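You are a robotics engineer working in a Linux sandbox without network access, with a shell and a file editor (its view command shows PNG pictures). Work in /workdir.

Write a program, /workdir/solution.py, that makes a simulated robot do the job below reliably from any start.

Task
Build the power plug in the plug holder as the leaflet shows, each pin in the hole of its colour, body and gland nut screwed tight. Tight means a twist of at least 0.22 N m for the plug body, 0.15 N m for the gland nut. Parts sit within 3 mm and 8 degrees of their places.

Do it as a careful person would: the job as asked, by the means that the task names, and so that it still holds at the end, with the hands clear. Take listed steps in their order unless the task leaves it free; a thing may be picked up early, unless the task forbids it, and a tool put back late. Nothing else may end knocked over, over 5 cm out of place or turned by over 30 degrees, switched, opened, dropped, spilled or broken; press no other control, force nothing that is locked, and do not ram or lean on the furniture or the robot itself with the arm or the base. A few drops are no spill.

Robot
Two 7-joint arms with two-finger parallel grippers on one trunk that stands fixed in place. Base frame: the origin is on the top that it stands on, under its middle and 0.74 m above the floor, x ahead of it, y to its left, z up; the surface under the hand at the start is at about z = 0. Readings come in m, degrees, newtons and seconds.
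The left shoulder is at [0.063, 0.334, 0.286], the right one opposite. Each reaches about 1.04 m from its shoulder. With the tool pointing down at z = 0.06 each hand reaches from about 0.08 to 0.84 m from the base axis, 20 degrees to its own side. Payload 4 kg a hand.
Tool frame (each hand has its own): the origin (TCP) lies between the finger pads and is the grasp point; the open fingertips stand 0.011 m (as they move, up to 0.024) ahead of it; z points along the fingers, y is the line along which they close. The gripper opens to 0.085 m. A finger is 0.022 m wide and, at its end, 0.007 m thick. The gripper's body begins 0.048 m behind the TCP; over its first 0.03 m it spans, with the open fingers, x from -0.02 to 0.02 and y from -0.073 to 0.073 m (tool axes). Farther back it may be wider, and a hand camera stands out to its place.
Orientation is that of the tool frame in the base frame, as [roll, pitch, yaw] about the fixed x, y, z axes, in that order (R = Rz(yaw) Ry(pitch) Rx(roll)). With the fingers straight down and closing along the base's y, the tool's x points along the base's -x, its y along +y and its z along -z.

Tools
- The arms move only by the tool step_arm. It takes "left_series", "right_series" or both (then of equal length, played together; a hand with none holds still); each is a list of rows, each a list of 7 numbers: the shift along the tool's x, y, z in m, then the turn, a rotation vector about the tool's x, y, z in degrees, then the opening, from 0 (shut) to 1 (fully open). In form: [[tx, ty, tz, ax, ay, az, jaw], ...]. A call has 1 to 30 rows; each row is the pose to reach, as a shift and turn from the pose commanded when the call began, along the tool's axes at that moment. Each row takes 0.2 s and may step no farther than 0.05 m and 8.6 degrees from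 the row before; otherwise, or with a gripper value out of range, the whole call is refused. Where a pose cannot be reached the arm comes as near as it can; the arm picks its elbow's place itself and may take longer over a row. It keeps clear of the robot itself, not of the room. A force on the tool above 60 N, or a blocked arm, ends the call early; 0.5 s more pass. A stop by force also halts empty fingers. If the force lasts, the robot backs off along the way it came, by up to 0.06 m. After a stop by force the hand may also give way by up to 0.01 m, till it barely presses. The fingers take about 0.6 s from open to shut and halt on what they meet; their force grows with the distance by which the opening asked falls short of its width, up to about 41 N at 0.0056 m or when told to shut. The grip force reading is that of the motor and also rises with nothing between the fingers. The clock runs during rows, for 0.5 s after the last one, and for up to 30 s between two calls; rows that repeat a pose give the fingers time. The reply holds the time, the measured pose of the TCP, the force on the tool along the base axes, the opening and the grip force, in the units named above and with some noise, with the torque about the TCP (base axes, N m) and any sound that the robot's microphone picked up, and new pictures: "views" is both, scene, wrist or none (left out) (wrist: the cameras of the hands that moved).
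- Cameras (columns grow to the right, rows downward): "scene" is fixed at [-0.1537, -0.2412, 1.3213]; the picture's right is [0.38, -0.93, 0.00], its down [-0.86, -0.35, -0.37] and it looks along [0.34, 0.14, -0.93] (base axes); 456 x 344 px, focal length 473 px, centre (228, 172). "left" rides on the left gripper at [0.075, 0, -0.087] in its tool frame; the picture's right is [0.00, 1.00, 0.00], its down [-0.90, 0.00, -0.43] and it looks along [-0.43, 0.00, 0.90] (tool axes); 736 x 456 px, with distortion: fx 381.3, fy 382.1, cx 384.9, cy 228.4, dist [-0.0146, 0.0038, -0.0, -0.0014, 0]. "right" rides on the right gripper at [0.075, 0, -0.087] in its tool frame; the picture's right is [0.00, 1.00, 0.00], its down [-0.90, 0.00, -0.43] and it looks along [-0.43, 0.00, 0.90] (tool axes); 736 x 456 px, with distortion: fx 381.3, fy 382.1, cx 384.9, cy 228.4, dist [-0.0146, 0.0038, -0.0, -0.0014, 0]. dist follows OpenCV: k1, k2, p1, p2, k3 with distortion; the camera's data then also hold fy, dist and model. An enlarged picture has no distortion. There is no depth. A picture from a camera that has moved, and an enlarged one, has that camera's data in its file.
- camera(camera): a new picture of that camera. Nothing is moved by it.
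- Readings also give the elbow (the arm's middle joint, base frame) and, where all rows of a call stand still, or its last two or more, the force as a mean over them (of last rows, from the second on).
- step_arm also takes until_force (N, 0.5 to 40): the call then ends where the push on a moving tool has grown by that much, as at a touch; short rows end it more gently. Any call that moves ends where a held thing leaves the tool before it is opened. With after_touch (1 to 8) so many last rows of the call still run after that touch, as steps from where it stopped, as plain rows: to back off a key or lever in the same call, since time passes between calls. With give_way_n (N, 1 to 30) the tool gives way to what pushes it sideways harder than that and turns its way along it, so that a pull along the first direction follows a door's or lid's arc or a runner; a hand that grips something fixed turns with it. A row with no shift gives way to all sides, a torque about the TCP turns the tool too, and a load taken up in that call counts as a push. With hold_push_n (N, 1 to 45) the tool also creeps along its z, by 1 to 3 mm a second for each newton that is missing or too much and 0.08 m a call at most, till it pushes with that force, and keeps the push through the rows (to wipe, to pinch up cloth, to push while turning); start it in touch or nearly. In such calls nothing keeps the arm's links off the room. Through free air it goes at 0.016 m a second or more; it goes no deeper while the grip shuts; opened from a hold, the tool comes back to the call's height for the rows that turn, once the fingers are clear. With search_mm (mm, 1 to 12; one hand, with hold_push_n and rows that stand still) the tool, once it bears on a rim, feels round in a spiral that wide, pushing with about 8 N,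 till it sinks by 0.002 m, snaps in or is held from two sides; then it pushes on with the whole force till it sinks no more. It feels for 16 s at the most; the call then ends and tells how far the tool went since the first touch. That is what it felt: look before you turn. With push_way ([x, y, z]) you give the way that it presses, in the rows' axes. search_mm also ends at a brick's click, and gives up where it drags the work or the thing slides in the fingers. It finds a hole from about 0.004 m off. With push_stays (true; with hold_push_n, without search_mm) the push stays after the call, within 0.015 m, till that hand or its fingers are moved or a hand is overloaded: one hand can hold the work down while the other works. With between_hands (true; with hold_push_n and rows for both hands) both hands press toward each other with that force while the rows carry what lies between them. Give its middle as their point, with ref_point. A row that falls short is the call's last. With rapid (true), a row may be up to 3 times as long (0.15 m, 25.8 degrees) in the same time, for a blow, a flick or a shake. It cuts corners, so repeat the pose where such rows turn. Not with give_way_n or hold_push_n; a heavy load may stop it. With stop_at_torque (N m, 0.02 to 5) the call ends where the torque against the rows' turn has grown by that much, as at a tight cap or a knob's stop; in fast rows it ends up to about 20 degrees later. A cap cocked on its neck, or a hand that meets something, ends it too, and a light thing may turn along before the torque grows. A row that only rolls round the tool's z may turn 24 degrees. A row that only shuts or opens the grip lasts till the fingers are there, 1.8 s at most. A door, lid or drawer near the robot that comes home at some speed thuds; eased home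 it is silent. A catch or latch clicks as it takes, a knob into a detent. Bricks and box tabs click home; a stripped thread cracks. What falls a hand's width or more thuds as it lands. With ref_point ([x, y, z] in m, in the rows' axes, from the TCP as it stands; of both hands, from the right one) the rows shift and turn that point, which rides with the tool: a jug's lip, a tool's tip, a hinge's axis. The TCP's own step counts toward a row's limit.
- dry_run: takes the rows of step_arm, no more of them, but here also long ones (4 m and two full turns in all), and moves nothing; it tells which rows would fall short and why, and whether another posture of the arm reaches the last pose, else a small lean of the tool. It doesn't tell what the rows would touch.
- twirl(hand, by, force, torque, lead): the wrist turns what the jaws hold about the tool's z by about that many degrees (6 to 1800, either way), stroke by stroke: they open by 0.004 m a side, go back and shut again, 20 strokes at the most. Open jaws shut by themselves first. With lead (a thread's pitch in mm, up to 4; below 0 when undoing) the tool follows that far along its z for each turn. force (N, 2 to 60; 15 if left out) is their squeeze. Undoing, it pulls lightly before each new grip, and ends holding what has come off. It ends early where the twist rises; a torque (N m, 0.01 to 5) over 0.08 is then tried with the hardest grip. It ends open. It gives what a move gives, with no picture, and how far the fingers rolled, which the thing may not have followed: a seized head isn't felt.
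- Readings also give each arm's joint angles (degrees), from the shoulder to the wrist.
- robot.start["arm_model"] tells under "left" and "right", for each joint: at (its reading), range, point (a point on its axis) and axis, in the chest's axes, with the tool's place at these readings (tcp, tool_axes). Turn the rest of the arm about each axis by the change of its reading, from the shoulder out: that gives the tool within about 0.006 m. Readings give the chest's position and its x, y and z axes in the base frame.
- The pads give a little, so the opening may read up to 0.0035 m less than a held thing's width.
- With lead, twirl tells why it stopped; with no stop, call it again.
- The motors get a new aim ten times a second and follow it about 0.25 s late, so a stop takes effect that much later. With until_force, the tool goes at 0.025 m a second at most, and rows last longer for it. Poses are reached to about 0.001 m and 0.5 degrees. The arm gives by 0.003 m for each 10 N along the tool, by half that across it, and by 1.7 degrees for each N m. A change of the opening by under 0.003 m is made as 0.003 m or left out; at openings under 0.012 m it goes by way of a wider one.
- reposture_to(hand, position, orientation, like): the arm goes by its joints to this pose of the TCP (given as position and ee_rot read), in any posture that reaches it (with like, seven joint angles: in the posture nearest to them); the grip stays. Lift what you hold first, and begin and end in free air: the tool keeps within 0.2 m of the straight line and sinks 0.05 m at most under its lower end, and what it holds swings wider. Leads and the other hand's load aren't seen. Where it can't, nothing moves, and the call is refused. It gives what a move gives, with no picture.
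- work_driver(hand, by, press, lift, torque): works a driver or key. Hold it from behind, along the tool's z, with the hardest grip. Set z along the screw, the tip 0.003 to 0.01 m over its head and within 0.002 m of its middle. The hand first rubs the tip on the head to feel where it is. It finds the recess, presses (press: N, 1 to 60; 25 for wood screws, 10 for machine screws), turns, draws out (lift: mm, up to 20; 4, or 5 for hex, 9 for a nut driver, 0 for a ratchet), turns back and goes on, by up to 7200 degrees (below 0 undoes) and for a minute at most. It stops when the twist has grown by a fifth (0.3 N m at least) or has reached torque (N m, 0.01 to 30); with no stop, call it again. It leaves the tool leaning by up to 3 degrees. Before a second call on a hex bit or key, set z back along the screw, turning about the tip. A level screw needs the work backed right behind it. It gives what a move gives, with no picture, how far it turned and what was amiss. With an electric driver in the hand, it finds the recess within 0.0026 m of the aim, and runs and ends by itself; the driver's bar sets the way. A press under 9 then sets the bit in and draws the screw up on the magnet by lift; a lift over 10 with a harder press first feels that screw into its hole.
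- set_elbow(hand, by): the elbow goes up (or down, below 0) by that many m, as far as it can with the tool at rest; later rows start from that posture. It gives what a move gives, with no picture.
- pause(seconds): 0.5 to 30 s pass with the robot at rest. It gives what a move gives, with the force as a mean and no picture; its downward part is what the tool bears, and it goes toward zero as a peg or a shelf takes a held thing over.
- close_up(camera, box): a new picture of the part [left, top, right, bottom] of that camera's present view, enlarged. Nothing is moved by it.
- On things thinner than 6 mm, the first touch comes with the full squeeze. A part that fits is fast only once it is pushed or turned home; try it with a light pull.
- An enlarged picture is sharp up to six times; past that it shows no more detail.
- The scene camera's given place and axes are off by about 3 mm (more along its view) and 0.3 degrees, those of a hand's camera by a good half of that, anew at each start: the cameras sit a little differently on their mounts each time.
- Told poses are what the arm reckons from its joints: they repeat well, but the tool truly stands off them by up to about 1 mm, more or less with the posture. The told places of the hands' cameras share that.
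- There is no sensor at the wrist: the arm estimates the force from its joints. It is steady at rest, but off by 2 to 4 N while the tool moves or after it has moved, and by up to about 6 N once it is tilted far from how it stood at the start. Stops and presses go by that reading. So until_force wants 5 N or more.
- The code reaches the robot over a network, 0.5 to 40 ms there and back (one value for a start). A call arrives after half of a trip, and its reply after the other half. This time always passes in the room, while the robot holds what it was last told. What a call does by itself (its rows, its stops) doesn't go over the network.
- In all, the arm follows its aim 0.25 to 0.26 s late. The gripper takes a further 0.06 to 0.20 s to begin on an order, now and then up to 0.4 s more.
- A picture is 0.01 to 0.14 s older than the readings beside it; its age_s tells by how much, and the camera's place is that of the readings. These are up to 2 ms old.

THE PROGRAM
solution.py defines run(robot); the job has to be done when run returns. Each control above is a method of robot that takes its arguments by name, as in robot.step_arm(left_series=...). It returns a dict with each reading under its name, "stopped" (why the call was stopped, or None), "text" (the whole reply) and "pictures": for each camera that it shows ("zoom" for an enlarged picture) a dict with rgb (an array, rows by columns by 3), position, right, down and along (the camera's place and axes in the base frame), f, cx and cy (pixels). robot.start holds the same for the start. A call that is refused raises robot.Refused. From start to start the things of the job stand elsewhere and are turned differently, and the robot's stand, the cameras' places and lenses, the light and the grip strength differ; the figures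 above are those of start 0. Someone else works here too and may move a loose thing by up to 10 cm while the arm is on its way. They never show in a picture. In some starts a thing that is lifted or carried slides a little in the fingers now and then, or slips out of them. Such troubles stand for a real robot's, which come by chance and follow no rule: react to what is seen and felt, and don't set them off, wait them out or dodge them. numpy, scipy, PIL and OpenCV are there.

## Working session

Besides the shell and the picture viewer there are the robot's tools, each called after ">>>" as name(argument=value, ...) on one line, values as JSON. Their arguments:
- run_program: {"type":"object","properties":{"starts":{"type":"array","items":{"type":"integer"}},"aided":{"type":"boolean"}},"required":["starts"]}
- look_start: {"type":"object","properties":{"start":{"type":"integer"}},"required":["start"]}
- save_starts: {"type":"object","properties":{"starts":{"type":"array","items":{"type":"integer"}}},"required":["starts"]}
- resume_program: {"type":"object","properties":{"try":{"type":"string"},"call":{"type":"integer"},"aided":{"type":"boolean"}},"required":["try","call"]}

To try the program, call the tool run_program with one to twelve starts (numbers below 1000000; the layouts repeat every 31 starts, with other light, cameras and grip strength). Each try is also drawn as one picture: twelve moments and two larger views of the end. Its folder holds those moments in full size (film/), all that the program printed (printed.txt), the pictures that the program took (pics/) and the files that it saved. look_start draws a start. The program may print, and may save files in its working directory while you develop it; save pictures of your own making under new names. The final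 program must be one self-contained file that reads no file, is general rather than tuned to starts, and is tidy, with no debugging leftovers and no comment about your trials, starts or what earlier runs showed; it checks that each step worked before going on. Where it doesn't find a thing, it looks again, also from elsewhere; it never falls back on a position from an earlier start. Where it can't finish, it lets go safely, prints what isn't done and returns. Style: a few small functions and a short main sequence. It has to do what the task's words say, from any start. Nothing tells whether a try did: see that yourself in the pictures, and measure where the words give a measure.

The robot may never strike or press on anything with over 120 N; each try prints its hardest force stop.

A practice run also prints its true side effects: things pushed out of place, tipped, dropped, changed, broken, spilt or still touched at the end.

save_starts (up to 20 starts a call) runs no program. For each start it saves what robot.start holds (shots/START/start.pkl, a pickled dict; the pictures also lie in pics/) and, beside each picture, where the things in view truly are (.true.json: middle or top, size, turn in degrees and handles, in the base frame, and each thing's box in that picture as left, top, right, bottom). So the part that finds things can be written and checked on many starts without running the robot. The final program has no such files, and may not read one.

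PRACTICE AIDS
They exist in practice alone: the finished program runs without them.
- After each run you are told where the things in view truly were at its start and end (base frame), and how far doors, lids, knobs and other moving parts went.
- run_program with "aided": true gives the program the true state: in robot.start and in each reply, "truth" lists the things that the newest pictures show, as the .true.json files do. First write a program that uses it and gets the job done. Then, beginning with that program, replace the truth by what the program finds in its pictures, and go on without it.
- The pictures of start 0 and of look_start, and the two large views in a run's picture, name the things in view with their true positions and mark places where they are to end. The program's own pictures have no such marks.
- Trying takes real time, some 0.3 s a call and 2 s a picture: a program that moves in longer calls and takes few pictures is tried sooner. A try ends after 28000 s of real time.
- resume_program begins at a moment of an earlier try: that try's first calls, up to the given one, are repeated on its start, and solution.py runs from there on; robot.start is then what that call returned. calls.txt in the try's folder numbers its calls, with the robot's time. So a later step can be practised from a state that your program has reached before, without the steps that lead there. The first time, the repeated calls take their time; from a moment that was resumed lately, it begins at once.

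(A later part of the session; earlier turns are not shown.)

>>> run_program(starts=[0], aided=true)

```text
start 0: the program ran to its end; ended at 205 s after 76 calls; force stops 0; side effects: none; picture: runs/035_start0/film.png
truly, at the start (base frame, m): plug shell middle [0.262, 0.005, 0.032], turned 169.0 degrees; contact carrier middle [0.109, 0.142, 0.015], turned 171.0 degrees; green contact pin middle [0.23, -0.248, 0.049], turned -90.0 degrees; brown contact pin middle [0.23, -0.134, 0.048], turned -90.0 degrees; black contact pin middle [0.23, -0.286, 0.048], turned -90.0 degrees; grey contact pin middle [0.23, -0.172, 0.048], turned -90.0 degrees; blue contact pin middle [0.23, -0.21, 0.048], turned -90.0 degrees; pin retainer middle [0.408, 0.107, 0.006], turned -23.0 degrees; sealing ring middle [0.109, 0.029, 0.004], turned 86.0 degrees; clamping cage middle [0.447, -0.342, 0.012], turned -158.0 degrees; cable grommet middle [0.403, -0.171, 0.013], turned -177.0 degrees; plug body middle [0.317, 0.335, 0.03], turned 155.0 degrees; gland nut middle [0.103, -0.141, 0.017], turned -160.0 degrees; leaflet middle [0.594, 0.055, 0.133], turned -94.0 degrees; parts carton middle [0.605, -0.34, 0.075], turned -92.0 degrees
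truly, at the end (base frame, m): plug shell middle [0.288, -0.055, 0.032], turned -97.0 degrees; contact carrier middle [0.109, 0.142, 0.015], turned 171.0 degrees; green contact pin middle [0.23, -0.248, 0.049], turned -90.0 degrees; brown contact pin middle [0.23, -0.134, 0.048], turned -90.0 degrees; black contact pin middle [0.23, -0.286, 0.048], turned -90.0 degrees; grey contact pin middle [0.23, -0.172, 0.048], turned -90.0 degrees; blue contact pin middle [0.23, -0.21, 0.048], turned -90.0 degrees; pin retainer middle [0.408, 0.107, 0.006], turned -23.0 degrees; sealing ring middle [0.109, 0.029, 0.004], turned 86.0 degrees; clamping cage middle [0.447, -0.342, 0.012], turned -158.0 degrees; cable grommet middle [0.403, -0.171, 0.013], turned -177.0 degrees; plug body middle [0.317, 0.335, 0.03], turned 155.0 degrees; gland nut middle [0.103, -0.141, 0.017], turned -160.0 degrees
No look at [0.16, 0.42]: reposture_to was refused: it found no way there; nothing moved.
Trying again: the shell didn't go in.
Trying again: the shell didn't go in.
Trying again: the shell didn't go in.
Trying again: the shell slipped out of the fingers.
Trying again: there is no room to take the shell.
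Trying again: there is no room to take the shell.
Trying again: there is no room to take the shell.
Trying again: there is no room to take the shell.
Trying again: there is no room to take the shell.
Trying again: there is no room to take the shell.
Trying again: there is no room to take the shell.
Trying again: there is no room to take the shell.
Trying again: there is no room to take the shell.
Not done: shell, carrier, green pin, brown pin, black pin, grey pin, blue pin, retainer, ring, body, cage, grommet, nut, because the shell could not be built in.
```

```bash
cd /workdir; ls; ls runs | tail -5; wc -l src/*.py dev/hook.py; cat runs/035_start0/log.txt | head -150
```

```text
dev
pics
runs
shots
solution.py
src
start0
034_start29
034_start30
034_start6
034_start7
035_start0
   73 src/1_geometry.py
  137 src/2_shapes.py
  170 src/3_vision.py
  165 src/4_room.py
   74 src/5_finding.py
  194 src/6_hand.py
  456 src/7_job.py
   67 dev/hook.py
 1336 total
  62.7 #19  PRINT No look at [0.16, 0.42]: reposture_to was refused: it found no way there; nothing moved.
  62.7 #19  search 4 holder [239. 123.  17.] tilt 0; rack [ 228. -211.   18.] tilt 0; body [316. 335.  29.] tilt 90; shell [261.   3.  32.] tilt 0; nut [ 104. -143.   17.] tilt 0; carrier [107. 139.  15.] tilt 0; grommet [ 402. -172.   12.] tilt 0; cage [ 446. -344.   12.] tilt 0; retainer [407. 106.   6.] tilt 0; ring [109.  29.   4.] tilt 0;  [[-2.7, 0.8, 1.5], [0.1, -0.1, 0.7]] [12.5s]
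  83.9 #23  read_rack o5 [0.67] [ 1.6  0.9  0.9 -0.1 -0.2 -0. ] [('green', -248), ('brown', -134), ('black', -286), ('grey ', -172), ('blue ', -210)] [0.4s]
  83.9 #23  plan shell right lean 0 yaw -253 cost 0.13 at [261.18   2.74  51.06] [0.9s]
  92.0 #26  sight shell True o6 [0.57] [ 0.9  1.5  0.8  0.2  0.  -4.5] [262.1   4.2  32.8] yaw -2.6 tilt 0 true [262.   5.  32.] yaw 79 tilt 0 [0.6s]
  94.6 #29  sight shell True o7 [0.6] [-0.1  0.3 -0.4 -0.1 -0.   5.5] [261.9   4.6  32.4] yaw 2.9 tilt 0 true [262.   5.  32.] yaw 79 tilt 0 [0.2s]
 113.5 #37  sight_held shell o8 [0.59] [ 0.5  0.1 -0.9 -0.1 -0.3  0.7] right lean -0 yaw -75 cost 0.20 at [239.66 122.99  61.33] 0.0587 [0.1s]
 113.5 #38  sight_stack o9 [0.61] [-1.1 -2.3  0.1 -0.1  0.   0. ] [0.1s]
 117.8 #40     step_arm STOP stopped in row 11 (right hand): the force on the tool changed by as much as was asked; the commanded pose now lies on the row's li [-0.4 -1.5  0.4] z 0.0841 []
 119.6 #42  insert TROUBLE the shell didn't go in o10 [0.62] [-0.   0.1 -0.  -0.   0.  -0. ]
 119.6 #42  PRINT Trying again: the shell didn't go in.
 121.6 #45  sight_held shell o11 [0.61] [-0.2  0.  -0.4  0.1 -4.2 -0.2] right lean -0 yaw -74 cost 0.05 at [240.74 124.69  60.68] 0.0587 [0.1s]
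 121.6 #46  sight_stack o12 [0.61] [-0.2  0.  -0.1 -0.   0.   0. ] [0.1s]
 125.8 #48     step_arm STOP stopped in row 11 (right hand): the force on the tool changed by as much as was asked; the commanded pose now lies on the row's li [ 1.9 -0.2  0.9] z 0.0842 []
 127.7 #50  insert TROUBLE the shell didn't go in o13 [0.61] [-0.   0.1 -0.1 -0.   0.  -0. ]
 127.7 #50  PRINT Trying again: the shell didn't go in.
 133.3 #55  sight_held shell o14 [0.61] [ 0.3  0.  -0.6  0.2 -4.6 -0.3] right lean -5 yaw -74 cost 0.30 at [241.07 124.08  60.44] 0.0587 [0.1s]
 133.3 #56  sight_stack o15 [0.65] [ 0.4 -0.3 -0.3 -0.  -0.  -0. ] [0.1s]
 137.5 #58     step_arm STOP stopped in row 11 (right hand): the force on the tool changed by as much as was asked; the commanded pose now lies on the row's li [ 0.  -0.1  0.7] z 0.0837 []
 139.4 #60  insert TROUBLE the shell didn't go in o16 [0.66] [ 0.  0. -0. -0. -0.  0.]
 139.4 #60  PRINT Trying again: the shell didn't go in.
 140.4 #61     reposture_to STOP stopped (right hand): the held thing left the tool; the commanded pose is now the measured one [ 2.  -0.3 -0.1] z 0.1066 []
 140.4 #61  set_down TROUBLE the shell slipped out of the fingers 
 140.4 #61  PRINT Trying again: the shell slipped out of the fingers.
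 151.5 #65  search 1 shell [286. -60.  32.] tilt 0;  [[-2.7, 0.8, 1.5], [0.1, -0.1, 0.7]] [0.5s]
 151.5 #65  plan shell left lean 0 yaw 66 cost 0.28 at [285.58 -59.98  51.06] [0.5s]
 167.9 #73  sight shell True o18 [0.29, 0.42] [ 1.5 -3.8 -0.4 -0.   0.1 28.6] [286.7 -56.1  32.4] yaw 156.7 tilt 180 true [288. -55.  32.] yaw 173 tilt 180 [1.0s]
 167.9 #73  plan TROUBLE there is no room to take the shell 
 167.9 #73  PRINT Trying again: there is no room to take the shell.
 167.9 #73  plan TROUBLE there is no room to take the shell 
 167.9 #73  PRINT Trying again: there is no room to take the shell.
 167.9 #73  plan TROUBLE there is no room to take the shell 
 167.9 #73  PRINT Trying again: there is no room to take the shell.
 167.9 #73  plan TROUBLE there is no room to take the shell 
 167.9 #73  PRINT Trying again: there is no room to take the shell.
 167.9 #73  plan TROUBLE there is no room to take the shell 
 167.9 #73  PRINT Trying again: there is no room to take the shell.
 167.9 #73  plan TROUBLE there is no room to take the shell 
 167.9 #73  PRINT Trying again: there is no room to take the shell.
 167.9 #73  plan TROUBLE there is no room to take the shell 
 167.9 #73  PRINT Trying again: there is no room to take the shell.
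 167.9 #73  plan TROUBLE there is no room to take the shell 
 167.9 #73  PRINT Trying again: there is no room to take the shell.
 167.9 #73  plan TROUBLE there is no room to take the shell 
 167.9 #73  PRINT Trying again: there is no room to take the shell.
 167.9 #73  PRINT Not done: shell, carrier, green pin, brown pin, black pin, grey pin, blue pin, retainer, ring, body, cage, grommet, nut, because the shell could not be built in.
 204.8 #75  END 48.127250503
```

```bash
cd /workdir; cat src/1_geometry.py src/2_shapes.py
```

```text
"""Builds the power plug in its holder.

Every part is a turned shape of known outline. The hand cameras find the parts by colour and silhouette, and
measure them by fitting their edges. Each part is measured again in the fingers, together with the plug below it,
just before it goes in, and once more after it was let go.
"""
import copy
import itertools
import warnings
from dataclasses import dataclass
from functools import cached_property

import cv2
import numpy as np
from scipy.ndimage import binary_dilation, binary_fill_holes, binary_opening, distance_transform_edt, label
from scipy.optimize import linear_sum_assignment
from scipy.spatial import KDTree
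from scipy.spatial.transform import Rotation

inv = np.linalg.inv
warnings.filterwarnings("ignore", "Gimbal lock")


class Trouble(Exception):
    """A step did not work out."""


# ---------------------------------------------------------------- poses

def frame(position=(0, 0, 0), rotation=np.eye(3)):
    pose = np.eye(4)
    pose[:3, :3], pose[:3, 3] = rotation, position
    return pose


def turn(axes, degrees):
    return frame(rotation=Rotation.from_euler(axes, degrees, degrees=True).as_matrix())


def lift(z):
    return frame((0, 0, z))


def pointing(yaw, lean):
    """Fingers down with the camera towards -x, leant about the closing line, then turned about the vertical."""
    return turn("yz", [180 - lean, yaw])


def carry(pose, points):
    return np.asarray(points) @ pose[:3, :3].T + pose[:3, 3]


def nudge(six, pivot=np.eye(4)):
    """The motion by a shift and a rotation vector, both in the axes of the pivot."""
    return pivot @ frame(six[:3], Rotation.from_rotvec(six[3:]).as_matrix()) @ inv(pivot)


def rotvec(pose):
    return Rotation.from_matrix(pose[..., :3, :3]).as_rotvec(degrees=True)


def tilt(pose):
    return np.degrees(np.arccos(np.clip(pose[2, 2], -1, 1)))


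def heading(pose):
    return np.degrees(np.arctan2(pose[1, 0] - pose[0, 1], pose[0, 0] + pose[1, 1]))


def wrap(angle, period=360):
    return (angle + period / 2) % period - period / 2


# ---------------------------------------------------------------- the parts' shapes (mm, z up, keys towards +x)

def circle(r, z, x=0.0, y=0.0):
    """A circle as short pieces of edge."""
    angles = np.linspace(0, 2 * np.pi, int(np.clip(3 * r, 14, 60)), endpoint=False)[:, None] + [-0.01, 0.01]
    return np.stack([x + r * np.cos(angles), y + r * np.sin(angles), z + 0 * angles], -1)


def line(*corners):
    """A chain of lines as short pieces of edge."""
    pieces = []
    for a, b in itertools.pairwise(np.array(corners, float)):
        length = np.linalg.norm(b - a)
        count = int(np.clip(length / 1.2, 2, 24))
        pieces.append(a + (b - a) * ((np.arange(count)[:, None] + 0.5) / count + np.array([-0.1, 0.1]) / length)[..., None])
    return np.concatenate(pieces)


def mirrored(*corners):
    return np.concatenate([line(*corners), line(*corners) * [1, -1, 1]])


class Shape:
    """A turned shape.

    outline: its section as (radius, height); corners given as lists show no rim.
    blocks: what it takes up, as (half length, half width, rounding, bottom, top).
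    marks: further edges.  slot: half width and bottom of a cut through the wall."""

    def __init__(self, outline, blocks, marks=(), slot=(0, 0)):
        self.outline, self.blocks, self.slot = np.array(outline, float), np.array(blocks) / 1000, slot
        self.radius, self.height = self.blocks[:, 2].max(), self.blocks[:, 4].max()
        section = cv2.fillPoly(np.zeros((1000, 700), np.uint8), [np.int32(10 * self.outline + [0, 50])], 1)
        self.section = cv2.erode(section, np.ones((5, 5)))
        rims = [circle(*corner) for corner in outline if isinstance(corner, tuple)]
        self.fixed = np.concatenate([*(rim[~self.in_slot(rim[:, 0])] for rim in rims), *marks])
        rounds = circle(7, 0)[:, 0] / 7
        self.hulls = [np.vstack([r * rounds + np.sign(rounds) * [a, b, 0] + [0, 0, z] for z in ends]) for a, b, r, *ends in self.blocks]
        self.hull = np.vstack(self.hulls)

    def in_slot(self, mm):
        return (mm[..., 0] > 0) & (np.abs(mm[..., 1]) < self.slot[0]) & (mm[..., 2] > self.slot[1])

    def holds(self, points):
        mm = 1000 * points
        row = np.clip(10 * mm[..., 2] + 50.5, 0, 999).astype(int)
        column = np.clip(10 * np.hypot(mm[..., 0], mm[..., 1]) + 0.5, 0, 699).astype(int)
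        return (self.section[row, column] > 0) & ~self.in_slot(mm)

    def edges(self, eye):
        """Its rims and marks, and its flanks as they show from the eye, in m."""
        pieces = [self.fixed]
        away, bearing = 1000 * np.hypot(eye[0], eye[1]) + 1e-6, np.arctan2(eye[1], eye[0])
        for (r0, z0), (r1, z1) in itertools.pairwise(self.outline):
            cosine = (r0 + (r1 - r0) / (z1 - z0) * (1000 * eye[2] - z0)) / away if z1 - z0 > 2 else 1
            for angle in bearing + np.arccos(cosine) * np.array([-1, 1]) if abs(cosine) < 0.9 else ():
                pieces.append(line(*[(r * np.cos(angle), r * np.sin(angle), z) for r, z in ((r0, z0), (r1, z1))]))
        return np.concatenate(pieces) / 1000


class Rack(Shape):
    def holds(self, points):
        return block_gap(points, self.blocks[-1]) < -0.0003


class Fingers:
    """The fingers at an opening, in the tool frame (m)."""
    OPEN = 0.085

    def __init__(self, opening):
        self.half = opening / 2
        self.tip = np.sqrt(0.0565 ** 2 - (self.half - 0.0058) ** 2) - 0.0323

    def holds(self, points):
        x, y, back = np.abs(points[..., 0]), np.abs(points[..., 1]) - self.half, self.tip - points[..., 2]
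        pad = (x < 0.0115) & (y > 0) & (y < np.where(back > 0.005, 0.014, 0.0075)) & (back > -0.0005)
        return pad | ((x < 0.02) & (back > 0.04) & (y > np.interp(points[..., 2], [-0.05, -0.02], [-self.half, 0])))

    def edges(self, eye):
        """The edges of the pads when fully open, as the hand's own camera sees them."""
        return np.concatenate([mirrored((11, 49.1, 5), (11, 49.1, -26.8), (11, 43.94, -26.8)),
                               mirrored((11, 43.94, 5), (11, 43.94, -26.8), (-11, 43.94, -26.8)),
                               mirrored((-11, 42.66, -26.8), (-11, 42.66, 5)),
                               mirrored((-6, 42.66, 10.6), (6, 42.66, 10.6)),
                               mirrored((10, 43.7, 8.5), (10, 48.1, 8.5))]) / 1000

    def balls(self):
        """Balls (x, y, z, radius) that cover the hand, with a margin."""
        half, tip = self.half, self.tip
        side = [(x, half + y, tip - back, 0.0015) for x in (-0.0105, 0, 0.0105)
                for y, back in ((0.0005, 0.0015), (0.0065, 0.0015), (0.012, 0.008))]
        side += [(x, half + 0.007, tip - back, 0.008) for x in (-0.005, 0.005) for back in (0.016, 0.03)]
        side += [(0, half + 0.018, tip - 0.05, 0.023), (0, 0.6 * half + 0.032, -0.055, 0.022),
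                 (0, 0.056, -0.075, 0.023), (0.05, 0.026, -0.146, 0.034)]
        middle = [(0, 0, -0.088, 0.042), (0, 0, -0.122, 0.048), (0.08, 0, -0.097, 0.027), (0.052, 0, -0.11, 0.02)]
        return np.array(side + [(x, -y, z, r) for x, y, z, r in side] + middle)


class Bare:
    """Only the edges of a shape: it hides nothing."""

    def __init__(self, shape):
        self.edges = shape.edges

    def holds(self, points):
        return np.zeros(points.shape[:-1], bool)


HOLES = [(15.15 * np.cos(a), 15.15 * np.sin(a)) for a in np.radians(72 * np.arange(5))]  # in the order of the colours
PIN_COLOURS = {"green": (25, 140, 55), "brown": (125, 70, 30), "black": (30, 32, 32), "grey": (140, 145, 148), "blue": (20, 85, 190)}
SOCKETS = [frame((0, 0.038 * place, 0.006)) for place in range(-2, 3)]

HOLDER = Shape([[29.85, 10], [38.2, 10], (38.2, 35), (30.9, 35), (29.85, 30.6), (29.85, 10)],
               [(44, 50, 6, 0, 10), (0, 0, 38.2, 0, 35)],
               [mirrored((44, 56, 10), (-44, 56, 10)), mirrored((50, 50, 10), (50, 0, 10)),
                mirrored((-50, 50, 10), (-50, 0, 10)), mirrored((36.9, 9.8, 35), (29.9, 7.9, 35)),
                mirrored((38.3, 0, 10), (38.3, 6.9, 10), (48.25, 6.9, 10), (48.25, 0, 10)),
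                *(circle(4, 11.8, x, y) for x in (-40, 40) for y in (-46, 46))], slot=(10.5, 0))
RACK = Rack([[0, 0]], [(17, 112, 0, 0, 4), (13.5, 95, 0, 0, 36)], [mirrored((13.5, 0, 36), (13.5, 95, 36), (-13.5, 95, 36), (-13.5, 0, 36))])
SHELL = Shape([(24.9, 0), (28.8, 0), [28.8, 39], [29.55, 40.5], (29.55, 47), (25.7, 47), (25.7, 63.3), (25, 64), (23.8, 64),
               (23.1, 63.2), (23.1, 44), (20, 44), [20, 41], [24.9, 41]],
              [(0, 0, 29.5, 0, 47), (0, 0, 25.7, 0, 64)],
              [mirrored((24.9, 6.5, 47), (24.9, 6.5, 63.3), (22.4, 6.2, 63.9), (22.2, 6.2, 47))], slot=(7, 47.5))
CARRIER = Shape([[0, 0], [21.4, 0], (22.55, 1.2), (22.55, 30), [0, 30]], [(0, 0, 22.5, 0, 30)],
                [*(circle(7.08, 30, *hole) for hole in HOLES), circle(5.55, 30, *HOLES[0]),
                 *(circle(4.53, 30, *hole) for hole in HOLES[1:]), mirrored((22, 5.35, 30), (24.8, 5.35, 30), (24.8, 0, 30))])
PIN = Shape([[0, 0], [1.5, 0], (2.6, 2), [2.6, 61], (6.5, 61), (6.5, 63.5), (5.3, 63.5), (5.3, 81.5), (4.1, 83), (2.5, 83),
             [2.5, 75], [0, 75]], [(0, 0, 3, 0, 61), (0, 0, 6.5, 61, 64), (0, 0, 5.3, 64, 83)])
RETAINER = Shape([[0, 0], (24.25, 0.2), (24.25, 11.6), [0, 11.6]], [(0, 0, 24.2, 0, 12)],
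                 [circle(5.95, 11.4, *hole) for hole in HOLES])
RING = Shape([(26.1, 0.2), (29.45, 0.2), (29.45, 7.6), (26.1, 7.6)], [(0, 0, 29.5, 0, 8)])
BODY = Shape([(26.8, 0), (29.4, 0), (29.4, 42), (18.7, 62.5), [18.7, 64.5], [17.2, 64.5], (17.2, 78.8), (14.6, 78.8), [14.6, 60],
              [26.8, 40]], [(0, 0, 29.5, 0, 42), (0, 0, 24.5, 0, 52), (0, 0, 19.5, 0, 63), (0, 0, 17.3, 0, 79)])
CAGE = Shape([(11.85, 0), (14.1, 0), (14.1, 23.4), [13.4, 24], (12.9, 24), (11.85, 23)], [(0, 0, 14.1, 0, 24)])
GROMMET = Shape([[7, 0], [10.7, 0], (11.35, 0.7), [11.35, 16], (13.45, 16), (13.45, 24.3), [12.4, 25], [7.8, 25], (7.05, 24.2)],
                [(0, 0, 11.4, 0, 16), (0, 0, 13.5, 16, 25)])
NUT = Shape([[18, 0], (22.5, 0), (22.5, 28.4), (20.1, 33), (8.92, 33), (8.92, 28.5), [18, 28.5]], [(0, 0, 22.5, 0, 33)])
```

```bash
cd /workdir; cat src/3_vision.py src/4_room.py
```

```text
# ---------------------------------------------------------------- measuring by edges

class Camera:
    """A pinhole camera with the lens of the picture."""

    def __init__(self, picture, pose):
        self.lens = np.array([[picture["f"], 0, picture["cx"]], [0, picture.get("fy", picture["f"]), picture["cy"]], [0, 0, 1.0]])
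        self.lens[:2, 2] -= 0.5
        self.size, self.pose = np.array(picture["rgb"].shape[1::-1]), pose

    eye = property(lambda self: self.pose[:3, 3])

    def but(self, **changes):
        changed = copy.copy(self)
        vars(changed).update(changes)
        return changed

    def pixels(self, points):
        seen = (np.asarray(points) - self.eye) @ self.pose[:3, :3] @ self.lens.T
        return seen[..., :2] / np.maximum(seen[..., 2:], 1e-6)

    def at_height(self, pixels, z):
        rays = np.insert(np.asarray(pixels, float), 2, 1, axis=-1) @ inv(self.lens).T @ self.pose[:3, :3].T
        return self.eye + rays * ((z - self.eye[2]) / rays[..., 2:])

    def pixel_size(self, point):
        """In mm, at the point."""
        return 1000 * (point - self.eye) @ self.pose[:3, 2] / self.lens[0, 0]

    def shows(self, pixels, border=2):
        return ((pixels >= border) & (pixels < self.size - border)).all(-1)


class View(Camera):
    """A picture together with its camera."""

    def __init__(self, picture, pose):
        super().__init__(picture, pose)
        self.rgb = np.ascontiguousarray(picture["rgb"])
        if "dist" in picture:
            self.rgb = cv2.undistort(self.rgb, self.lens, np.array(picture["dist"], float))
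        tone = cv2.GaussianBlur(np.sqrt(self.rgb.astype(np.float32) / 255 + 0.01), (0, 0), 0.8)
        self.slopes = [cv2.Sobel(tone, cv2.CV_32F, i, 1 - i, scale=1 / 8) for i in (1, 0)]

    @cached_property
    def masks(self):
        """Where the picture shows the mat, and where each colour of the parts."""
        smooth = cv2.GaussianBlur(self.rgb.astype(np.float32) / 255, (0, 0), 0.5)
        hue, saturation, value = cv2.split(cv2.cvtColor(smooth, cv2.COLOR_RGB2HSV))
        teal = (hue > 138) & (hue < 182) & (saturation > 0.4) & (value > 0.15)
        tint, rich, bright = np.percentile([hue[teal], saturation[teal], value[teal]], 60, axis=1) if teal.any() else (160, 0.6, 0.5)
        pale, dark = saturation < 0.58 * rich, value < 0.5 * bright
        mat = (np.abs(hue - tint) < 15) & ~pale & (value > 0.3 * bright)
        masks = {"mat": mat, "any": ~mat, "light": pale & ~dark, "black": dark, "yellow": ~pale & ~dark & (hue > 17) & (hue < 90),
                 "red": binary_dilation(~pale & (value > 0.3 * bright) & (np.abs(wrap(hue + 3)) < 20))}
        return {name: mask.astype(np.float32) for name, mask in masks.items()}

    @cached_property
    def maps(self):
        """At half size, how clearly an edge runs in each of twelve directions."""
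        du, dv = (cv2.resize(slope, None, fx=0.5, fy=0.5, interpolation=cv2.INTER_AREA) for slope in self.slopes)
        power = [np.linalg.norm(du * np.cos(a) + dv * np.sin(a), axis=2) for a in np.arange(12) * np.pi / 12]
        clear = [np.maximum(power[i] - power[i - 6], 0) for i in range(12)]
        return np.stack([cv2.GaussianBlur(c / (c + 0.015), (0, 0), 1.0) for c in clear])

    def contrast(self, pixels, normals):
        """How sharply the colour changes along the normals, and not across them."""
        du, dv = (sample(slope, pixels) for slope in self.slopes)
        along = np.linalg.norm(du * normals[..., :1] + dv * normals[..., 1:], axis=-1)
        across = np.linalg.norm(dv * normals[..., :1] - du * normals[..., 1:], axis=-1)
        return np.maximum(along - across, 0)


def sample(image, pixels):
    grid = pixels.reshape(-1, pixels.shape[-2], 2).astype(np.float32)
    return cv2.remap(image, grid, None, cv2.INTER_LINEAR).reshape(pixels.shape[:-1] + image.shape[2:])


def visible_edges(view, pieces, hiding=()):
    """The edges of the (shape, pose) pieces that neither they nor the hiding ones cover."""
    edges = np.concatenate([carry(pose, shape.edges(carry(inv(pose), view.eye))) for shape, pose in pieces])
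    edges = edges[view.shows(view.pixels(edges[:, 0]))]
    rays = view.eye - edges[:, 0]
    steps = np.r_[0.0004:0.004:0.0006, 0.004:0.13:0.0016][:, None, None]
    probes = edges[:, 0] + steps * rays / np.linalg.norm(rays, axis=1, keepdims=True)
    free = np.ones(len(edges), bool)
    for shape, pose in [*pieces, *hiding]:
        free &= ~shape.holds(carry(inv(pose), probes)).any(0)
    return edges[free]


def traces(view, edges):
    """Where the edges lie in the picture, and their normals there."""
    ends = view.pixels(edges)
    normals = (ends[:, 1] - ends[:, 0])[:, ::-1] * [1, -1]
    return ends.mean(1), normals / (np.linalg.norm(normals, axis=1, keepdims=True) + 1e-9)


def sway(view, points, pivot):
    """How the points move in the picture with each of the six motions about the pivot."""
    return np.stack([view.pixels(carry(nudge(six, pivot), points)) - view.pixels(points) for six in 1e-5 * np.eye(6)], -1) / 1e-5


def best_shift(view, edges, pivot, spread):
    """The motion, within the spread, whose shift in the picture lays the edges on most contrast."""
    pixels, normals = traces(view, edges)
    gain = sway(view, edges[:, 0], pivot).mean(0) * spread
    cover = gain @ gain.T + np.eye(2)
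    wide, high = np.minimum(1.5 * np.sqrt(np.diag(cover)), 100).astype(int)
    maps = np.pad(view.maps, ((0, 0), (high, high + 1), (wide, wide + 1)))
    kinds = np.round(np.arctan2(normals[:, 1], normals[:, 0]) * 12 / np.pi).astype(int) % 12
    votes = sum(maps[k, v:v + 2 * high + 1, u:u + 2 * wide + 1] for k, (u, v) in zip(kinds, np.round((pixels - 0.5) / 2).astype(int)))
    shifts = 2.0 * np.stack(np.meshgrid(np.arange(-wide, wide + 1), np.arange(-high, high + 1)), -1)
    votes = votes * (1 - 0.02 * np.sum(shifts @ inv(cover) * shifts, -1))
    best = np.unravel_index(votes.argmax(), votes.shape)
    return spread * (gain.T @ np.linalg.solve(cover, shifts[best])), votes[best] / len(edges)


def fit(view, pieces, pivot, spread, hiding=(), tries=(np.zeros(6),)):
    """The share of the pieces' edges that the picture shows, and the motion that lays them there.

    The spread holds the doubt about the pose, in mm and degrees along the axes of the pivot."""
    spread = np.r_[np.array(spread[:3]) / 1000, np.radians(spread[3:])]
    starts = []
    for six in tries:
        edges = visible_edges(view, [(shape, nudge(six, pivot) @ pose) for shape, pose in pieces], hiding)
        if len(edges) > 20:
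            shift, votes = best_shift(view, edges, pivot, spread * [1, 1, 1, 0, 0, 0])
            starts.append((votes, six + shift, six))
    results = [(0.0, np.eye(4))]
    for _, six, prior in sorted(starts, key=lambda start: -start[0])[:3]:
        for width in (6, 4, 2.5, 1.5):
            edges = visible_edges(view, [(shape, nudge(six, pivot) @ pose) for shape, pose in pieces], hiding)
            if len(edges) < 20:
                break
            pixels, normals = traces(view, edges)
            gain = np.einsum("ni,nij->nj", normals, sway(view, edges[:, 0], pivot)) * spread
            offsets = np.linspace(-3 * width, 3 * width, 31)
            contrast = view.contrast(pixels[:, None] + offsets[:, None] * normals[:, None], normals[:, None])
            step = np.zeros(6)
            for _ in range(6):
                near = contrast ** 2 * np.exp(-0.5 * ((offsets - (gain @ step)[:, None]) / width) ** 2) + 1e-12
                weight = near.max(1) / (near.max(1) + 0.015 ** 2) / width ** 2
                pull = gain.T @ (weight * (near @ offsets) / near.sum(1)) - 4 * (six - prior) / (spread + 1e-12)
                step = np.linalg.solve(gain.T * weight @ gain + 4 * np.eye(6), pull)
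            six = six + step * spread
        else:
            peak = contrast[:, 12:19].max(1)
            results.append((np.mean(peak / (peak + 0.01) * (peak >= 0.8 * contrast[:, 5:26].max(1))), nudge(six, pivot)))
    return best(results)


def measure(view, shape, poses, spread, hiding=(), spins=1):
    """The best score, and its pose, of a shape that is fitted from each of the poses and in so many spins about its axis."""
    results, tries = [], [np.r_[0, 0, 0, 0, 0, 2 * np.pi * spin / spins] for spin in range(spins)]
    for pose in poses:
        score, motion = fit(view, [(shape, pose)], pose @ lift(shape.height / 2), spread, hiding, tries)
        results.append((score, motion @ pose))
    return best(results)


def best(results):
    return max(results, key=lambda result: result[0])


def colour_costs(view, patches):
    """How unlike each of the five patches of points is to each pin colour."""
    seen = np.median(sample(view.rgb, view.pixels(patches)), axis=1)
    known = np.array(list(PIN_COLOURS.values()), float)
    return np.linalg.norm(seen[:, None] / seen.mean() - known / known.mean(), axis=2)

# ---------------------------------------------------------------- room to move

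def corner_gap(a, b):
    """The distance from a corner, given those from its two sides; below zero inside."""
    return np.hypot(np.maximum(a, 0), np.maximum(b, 0)) + np.minimum(np.maximum(a, b), 0)


def block_gap(points, block):
    """The distance of the points from a block (half length, half width, rounding, bottom, top)."""
    length, width, rounding, bottom, top = block
    side = corner_gap(np.abs(points[..., 0]) - length, np.abs(points[..., 1]) - width) - rounding
    return corner_gap(side, np.maximum(bottom - points[..., 2], points[..., 2] - top))


def ball_gap(balls, others):
    """The least distance between two sets of balls (x, y, z, radius)."""
    balls, others = balls[..., :, None, :], others[..., None, :, :]
    return (np.linalg.norm(balls[..., :3] - others[..., :3], axis=-1) - balls[..., 3] - others[..., 3]).min((-1, -2))


def carry_balls(poses, balls):
    centres = balls[:, :3] @ poses[..., :3, :3].swapaxes(-1, -2) + poses[..., None, :3, 3]
    return np.concatenate([centres, np.broadcast_to(balls[:, 3:], centres.shape[:-1] + (1,))], -1)


def rod(start, end, radius, count):
    return np.insert(np.linspace(start, end, count, axis=-2), 3, radius, axis=-1)


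@dataclass(eq=False)
class Thing:
    name: str
    shape: Shape
    colour: str
    pose = None  # while it is not known

    centre = property(lambda self: carry(self.pose, (0, 0, self.shape.height / 2)))

    def gap(self, points):
        local = carry(inv(self.pose), points)
        return np.min([block_gap(local, block) for block in self.shape.blocks], 0)


class Bench:
    """What stands on the bench, as far as it has been seen."""
    CELL = 0.01
    GRID = np.stack(np.meshgrid(np.arange(-0.5, 1, CELL), np.arange(-1.1, 1.1, CELL), 0.0, indexing="ij"), -1)[:, :, 0]
    MAST = [(np.eye(4), (0, 0, 0.052, 0, 0.05)), (np.eye(4), (0, 0, 0.035, 0, 0.1)),
            (frame((-0.02, 0, 0)), (0.093, 0.028, 0, 0.085, 0.11)), (frame((0, 0, 0.1)) @ turn("y", -10.5), (0, 0, 0.026, 0, 0.75)),
            (frame((-0.12, 0, 0)), (0.04, 0.09, 0.06, 0.8, 1.1))]
    HEIGHTS = (0.16, 0.28, 2.0)  # of what may stand at the stock's front, a little behind it, and far behind or beside the bench

    def __init__(self, things):
        self.things, self.floor = things, 0.15  # nothing is known at first, so the arms stay high
        self.seen = self.mat = np.zeros(self.GRID.shape[:2], bool)
        self.fence_off(self.GRID[..., 0] > 0.4, -0.45, 0.5)

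    def note(self, view):
        """Add what the view shows of the mat. The bench is the stretch of mat in front of the robot."""
        pixels = view.pixels(self.GRID)
        self.seen = self.seen | (view.shows(pixels) & (sample(view.masks["mat"], pixels) > 0.9))
        patches = label(binary_opening(self.seen))[0]
        front = patches[np.linalg.norm(self.GRID - [0.2, 0, 0], axis=-1) < 0.25]
        self.mat = binary_fill_holes(self.seen & binary_dilation(patches == np.bincount(front[front > 0], minlength=1).argmax()))

    def chart(self):
        """Fence off what is not mat, now that all things on it are known."""
        free = self.mat.copy()
        for thing in self.things:
            if thing.pose is not None:
                free |= thing.gap(self.GRID + [0, 0, thing.centre[2]]) < 0.012
        across = self.GRID[..., 1][self.mat]
        self.floor = 0
        self.fence_off(~binary_fill_holes(free) & (self.GRID[..., 0] > 0.3), across.min(), across.max())

    def fence_off(self, stock, right, left):
        """Keep the arms from the stock's cells and all behind them, from the next bench, and from the shelf at the left."""
        x, y, stock = self.GRID[..., 0], self.GRID[..., 1], np.logical_or.accumulate(stock)
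        front, behind, far = (np.pad(stock, ((cells, 0), (0, 0)))[:len(stock)] for cells in (0, 7, 18))
        front |= y < right - 0.05
        far |= (x > 0.05) & ((y < right - 0.25) | (y > left))
        self.fences = [self.CELL * (distance_transform_edt(~cells) - distance_transform_edt(cells)) for cells in (front, behind, far)]

    def cells(self, points):
        cell = np.round((points[..., :2] - self.GRID[0, 0, :2]) / self.CELL).astype(int)
        return tuple(np.moveaxis(np.clip(cell, 0, np.array(self.mat.shape) - 1), -1, 0))

    def gap(self, balls, ignore=()):
        """The distance of each ball from whatever stands about, but for the things to ignore."""
        points, cells = balls[..., :3], self.cells(balls)
        gaps = np.min([corner_gap(fence[cells], points[..., 2] - top) for fence, top in zip(self.fences, self.HEIGHTS)], 0)
        for pose, block in self.MAST:
            gaps = np.minimum(gaps, block_gap(carry(inv(pose), points), block))
        low = points[..., 2] - balls[..., 3] < 0.24
        near = gaps[low]
        for thing in self.things:
            if thing.pose is not None and thing not in ignore:
                near = np.minimum(near, thing.gap(points[low]))
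        gaps[low] = near
        return np.minimum(gaps, points[..., 2] - self.floor) - balls[..., 3]


class Arm:
    """An arm's joints, from the robot's own model."""
    MARGINS = np.radians([4, 4, 4, 2, 4, 3, 8])

    def __init__(self, model, chest):
        self.at = np.radians(model["at"])
        self.low, self.high = np.radians(model["range"]).T + [self.MARGINS, -self.MARGINS]
        self.points = np.array(model["point"]) + chest
        self.axes = np.array(model["axis"]) / np.linalg.norm(model["axis"], axis=1)[:, None]
        self.tool = frame(np.array(model["tcp"]) + chest, Rotation.from_matrix(np.array(model["tool_axes"]).T).as_matrix())
        self.base = self.points[0] * [1, 1, 0]
        self.column = np.vstack([rod(self.base + [0, 0, 0.02], self.base + [0, 0, 0.22], 0.05, 9),
                                 [*self.base[:2], self.points[1, 2], 0.068], [*(self.base + [-0.05, 0, 0.03]), 0.045]])
        low, high = self.low.copy(), self.high.copy()
        low[1:3], high[2] = np.radians([-40, -25]), np.radians(25)
        self.stock = np.random.default_rng(0).uniform(low, high, (30000, 7))
        self.index = KDTree(self.traits(self.forward(self.stock)[2]))

    @staticmethod
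    def traits(tools):
        return np.hstack([tools[:, :3, 3] - 0.31 * tools[:, :3, 2], 0.15 * tools[:, :3, 2], 0.08 * tools[:, :3, 0]])

    def forward(self, postures):
        """The joints' places and axes, and the tool's pose, for each posture."""
        spin, shift = np.tile(np.eye(3), (len(postures), 1, 1)), np.zeros((len(postures), 3))
        points, axes = [], []
        for point, axis, angles in zip(self.points, self.axes, (postures - self.at).T[..., None, None]):
            points.append(spin @ point + shift)
            axes.append(spin @ axis)
            cross = np.cross(np.eye(3), axis)
            spin = spin @ (np.eye(3) + np.sin(angles) * cross + (1 - np.cos(angles)) * (cross @ cross))
            shift = points[-1] - spin @ point
        tools = np.tile(np.eye(4), (len(postures), 1, 1))
        tools[:, :3, :3], tools[:, :3, 3] = spin @ self.tool[:3, :3], spin @ self.tool[:3, 3] + shift
        return np.stack(points, 1), np.stack(axes, 1), tools

    def guesses(self, goals, count):
        """Postures with the elbow up that bring the tool near each goal."""
        return self.stock[self.index.query(self.traits(goals), count)[1]].reshape(-1, 7)

    def solve(self, goals, postures):
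        """The postures near the given ones that reach the goals, and which of them do."""
        postures, left = postures.copy(), np.arange(len(goals))
        for _ in range(25):
            points, axes, tools = self.forward(postures[left])
            spins = Rotation.from_matrix(goals[left, :3, :3] @ tools[:, :3, :3].swapaxes(1, 2)).as_rotvec()
            miss = np.hstack([goals[left, :3, 3] - tools[:, :3, 3], 0.3 * spins])
            gain = np.concatenate([np.cross(axes, tools[:, None, :3, 3] - points), 0.3 * axes], 2)
            step = (gain @ np.linalg.solve(gain.swapaxes(1, 2) @ gain + 1e-4 * np.eye(6), miss[..., None]))[..., 0]
            step /= np.maximum(1, np.abs(step).max(1, keepdims=True) / 0.4)
            postures[left] = np.clip(postures[left] + step, self.low, self.high)
            left = left[np.linalg.norm(miss, axis=1) > 5e-4]
            if not len(left):
                break
        return postures, ~np.isin(np.arange(len(goals)), left)

    def links(self, postures):
        """Balls that cover the upper arm, the forearm and the wrist; and the tool's poses."""
        points, _, tools = self.forward(postures)
        return (rod(points[:, 1], points[:, 3], 0.06, 9), rod(points[:, 3], points[:, 5], 0.055, 8)[:, 1:],
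                rod(points[:, 5], tools[:, :3, 3] - 0.15 * tools[:, :3, 2], 0.048, 6)[:, 1:], tools)
```

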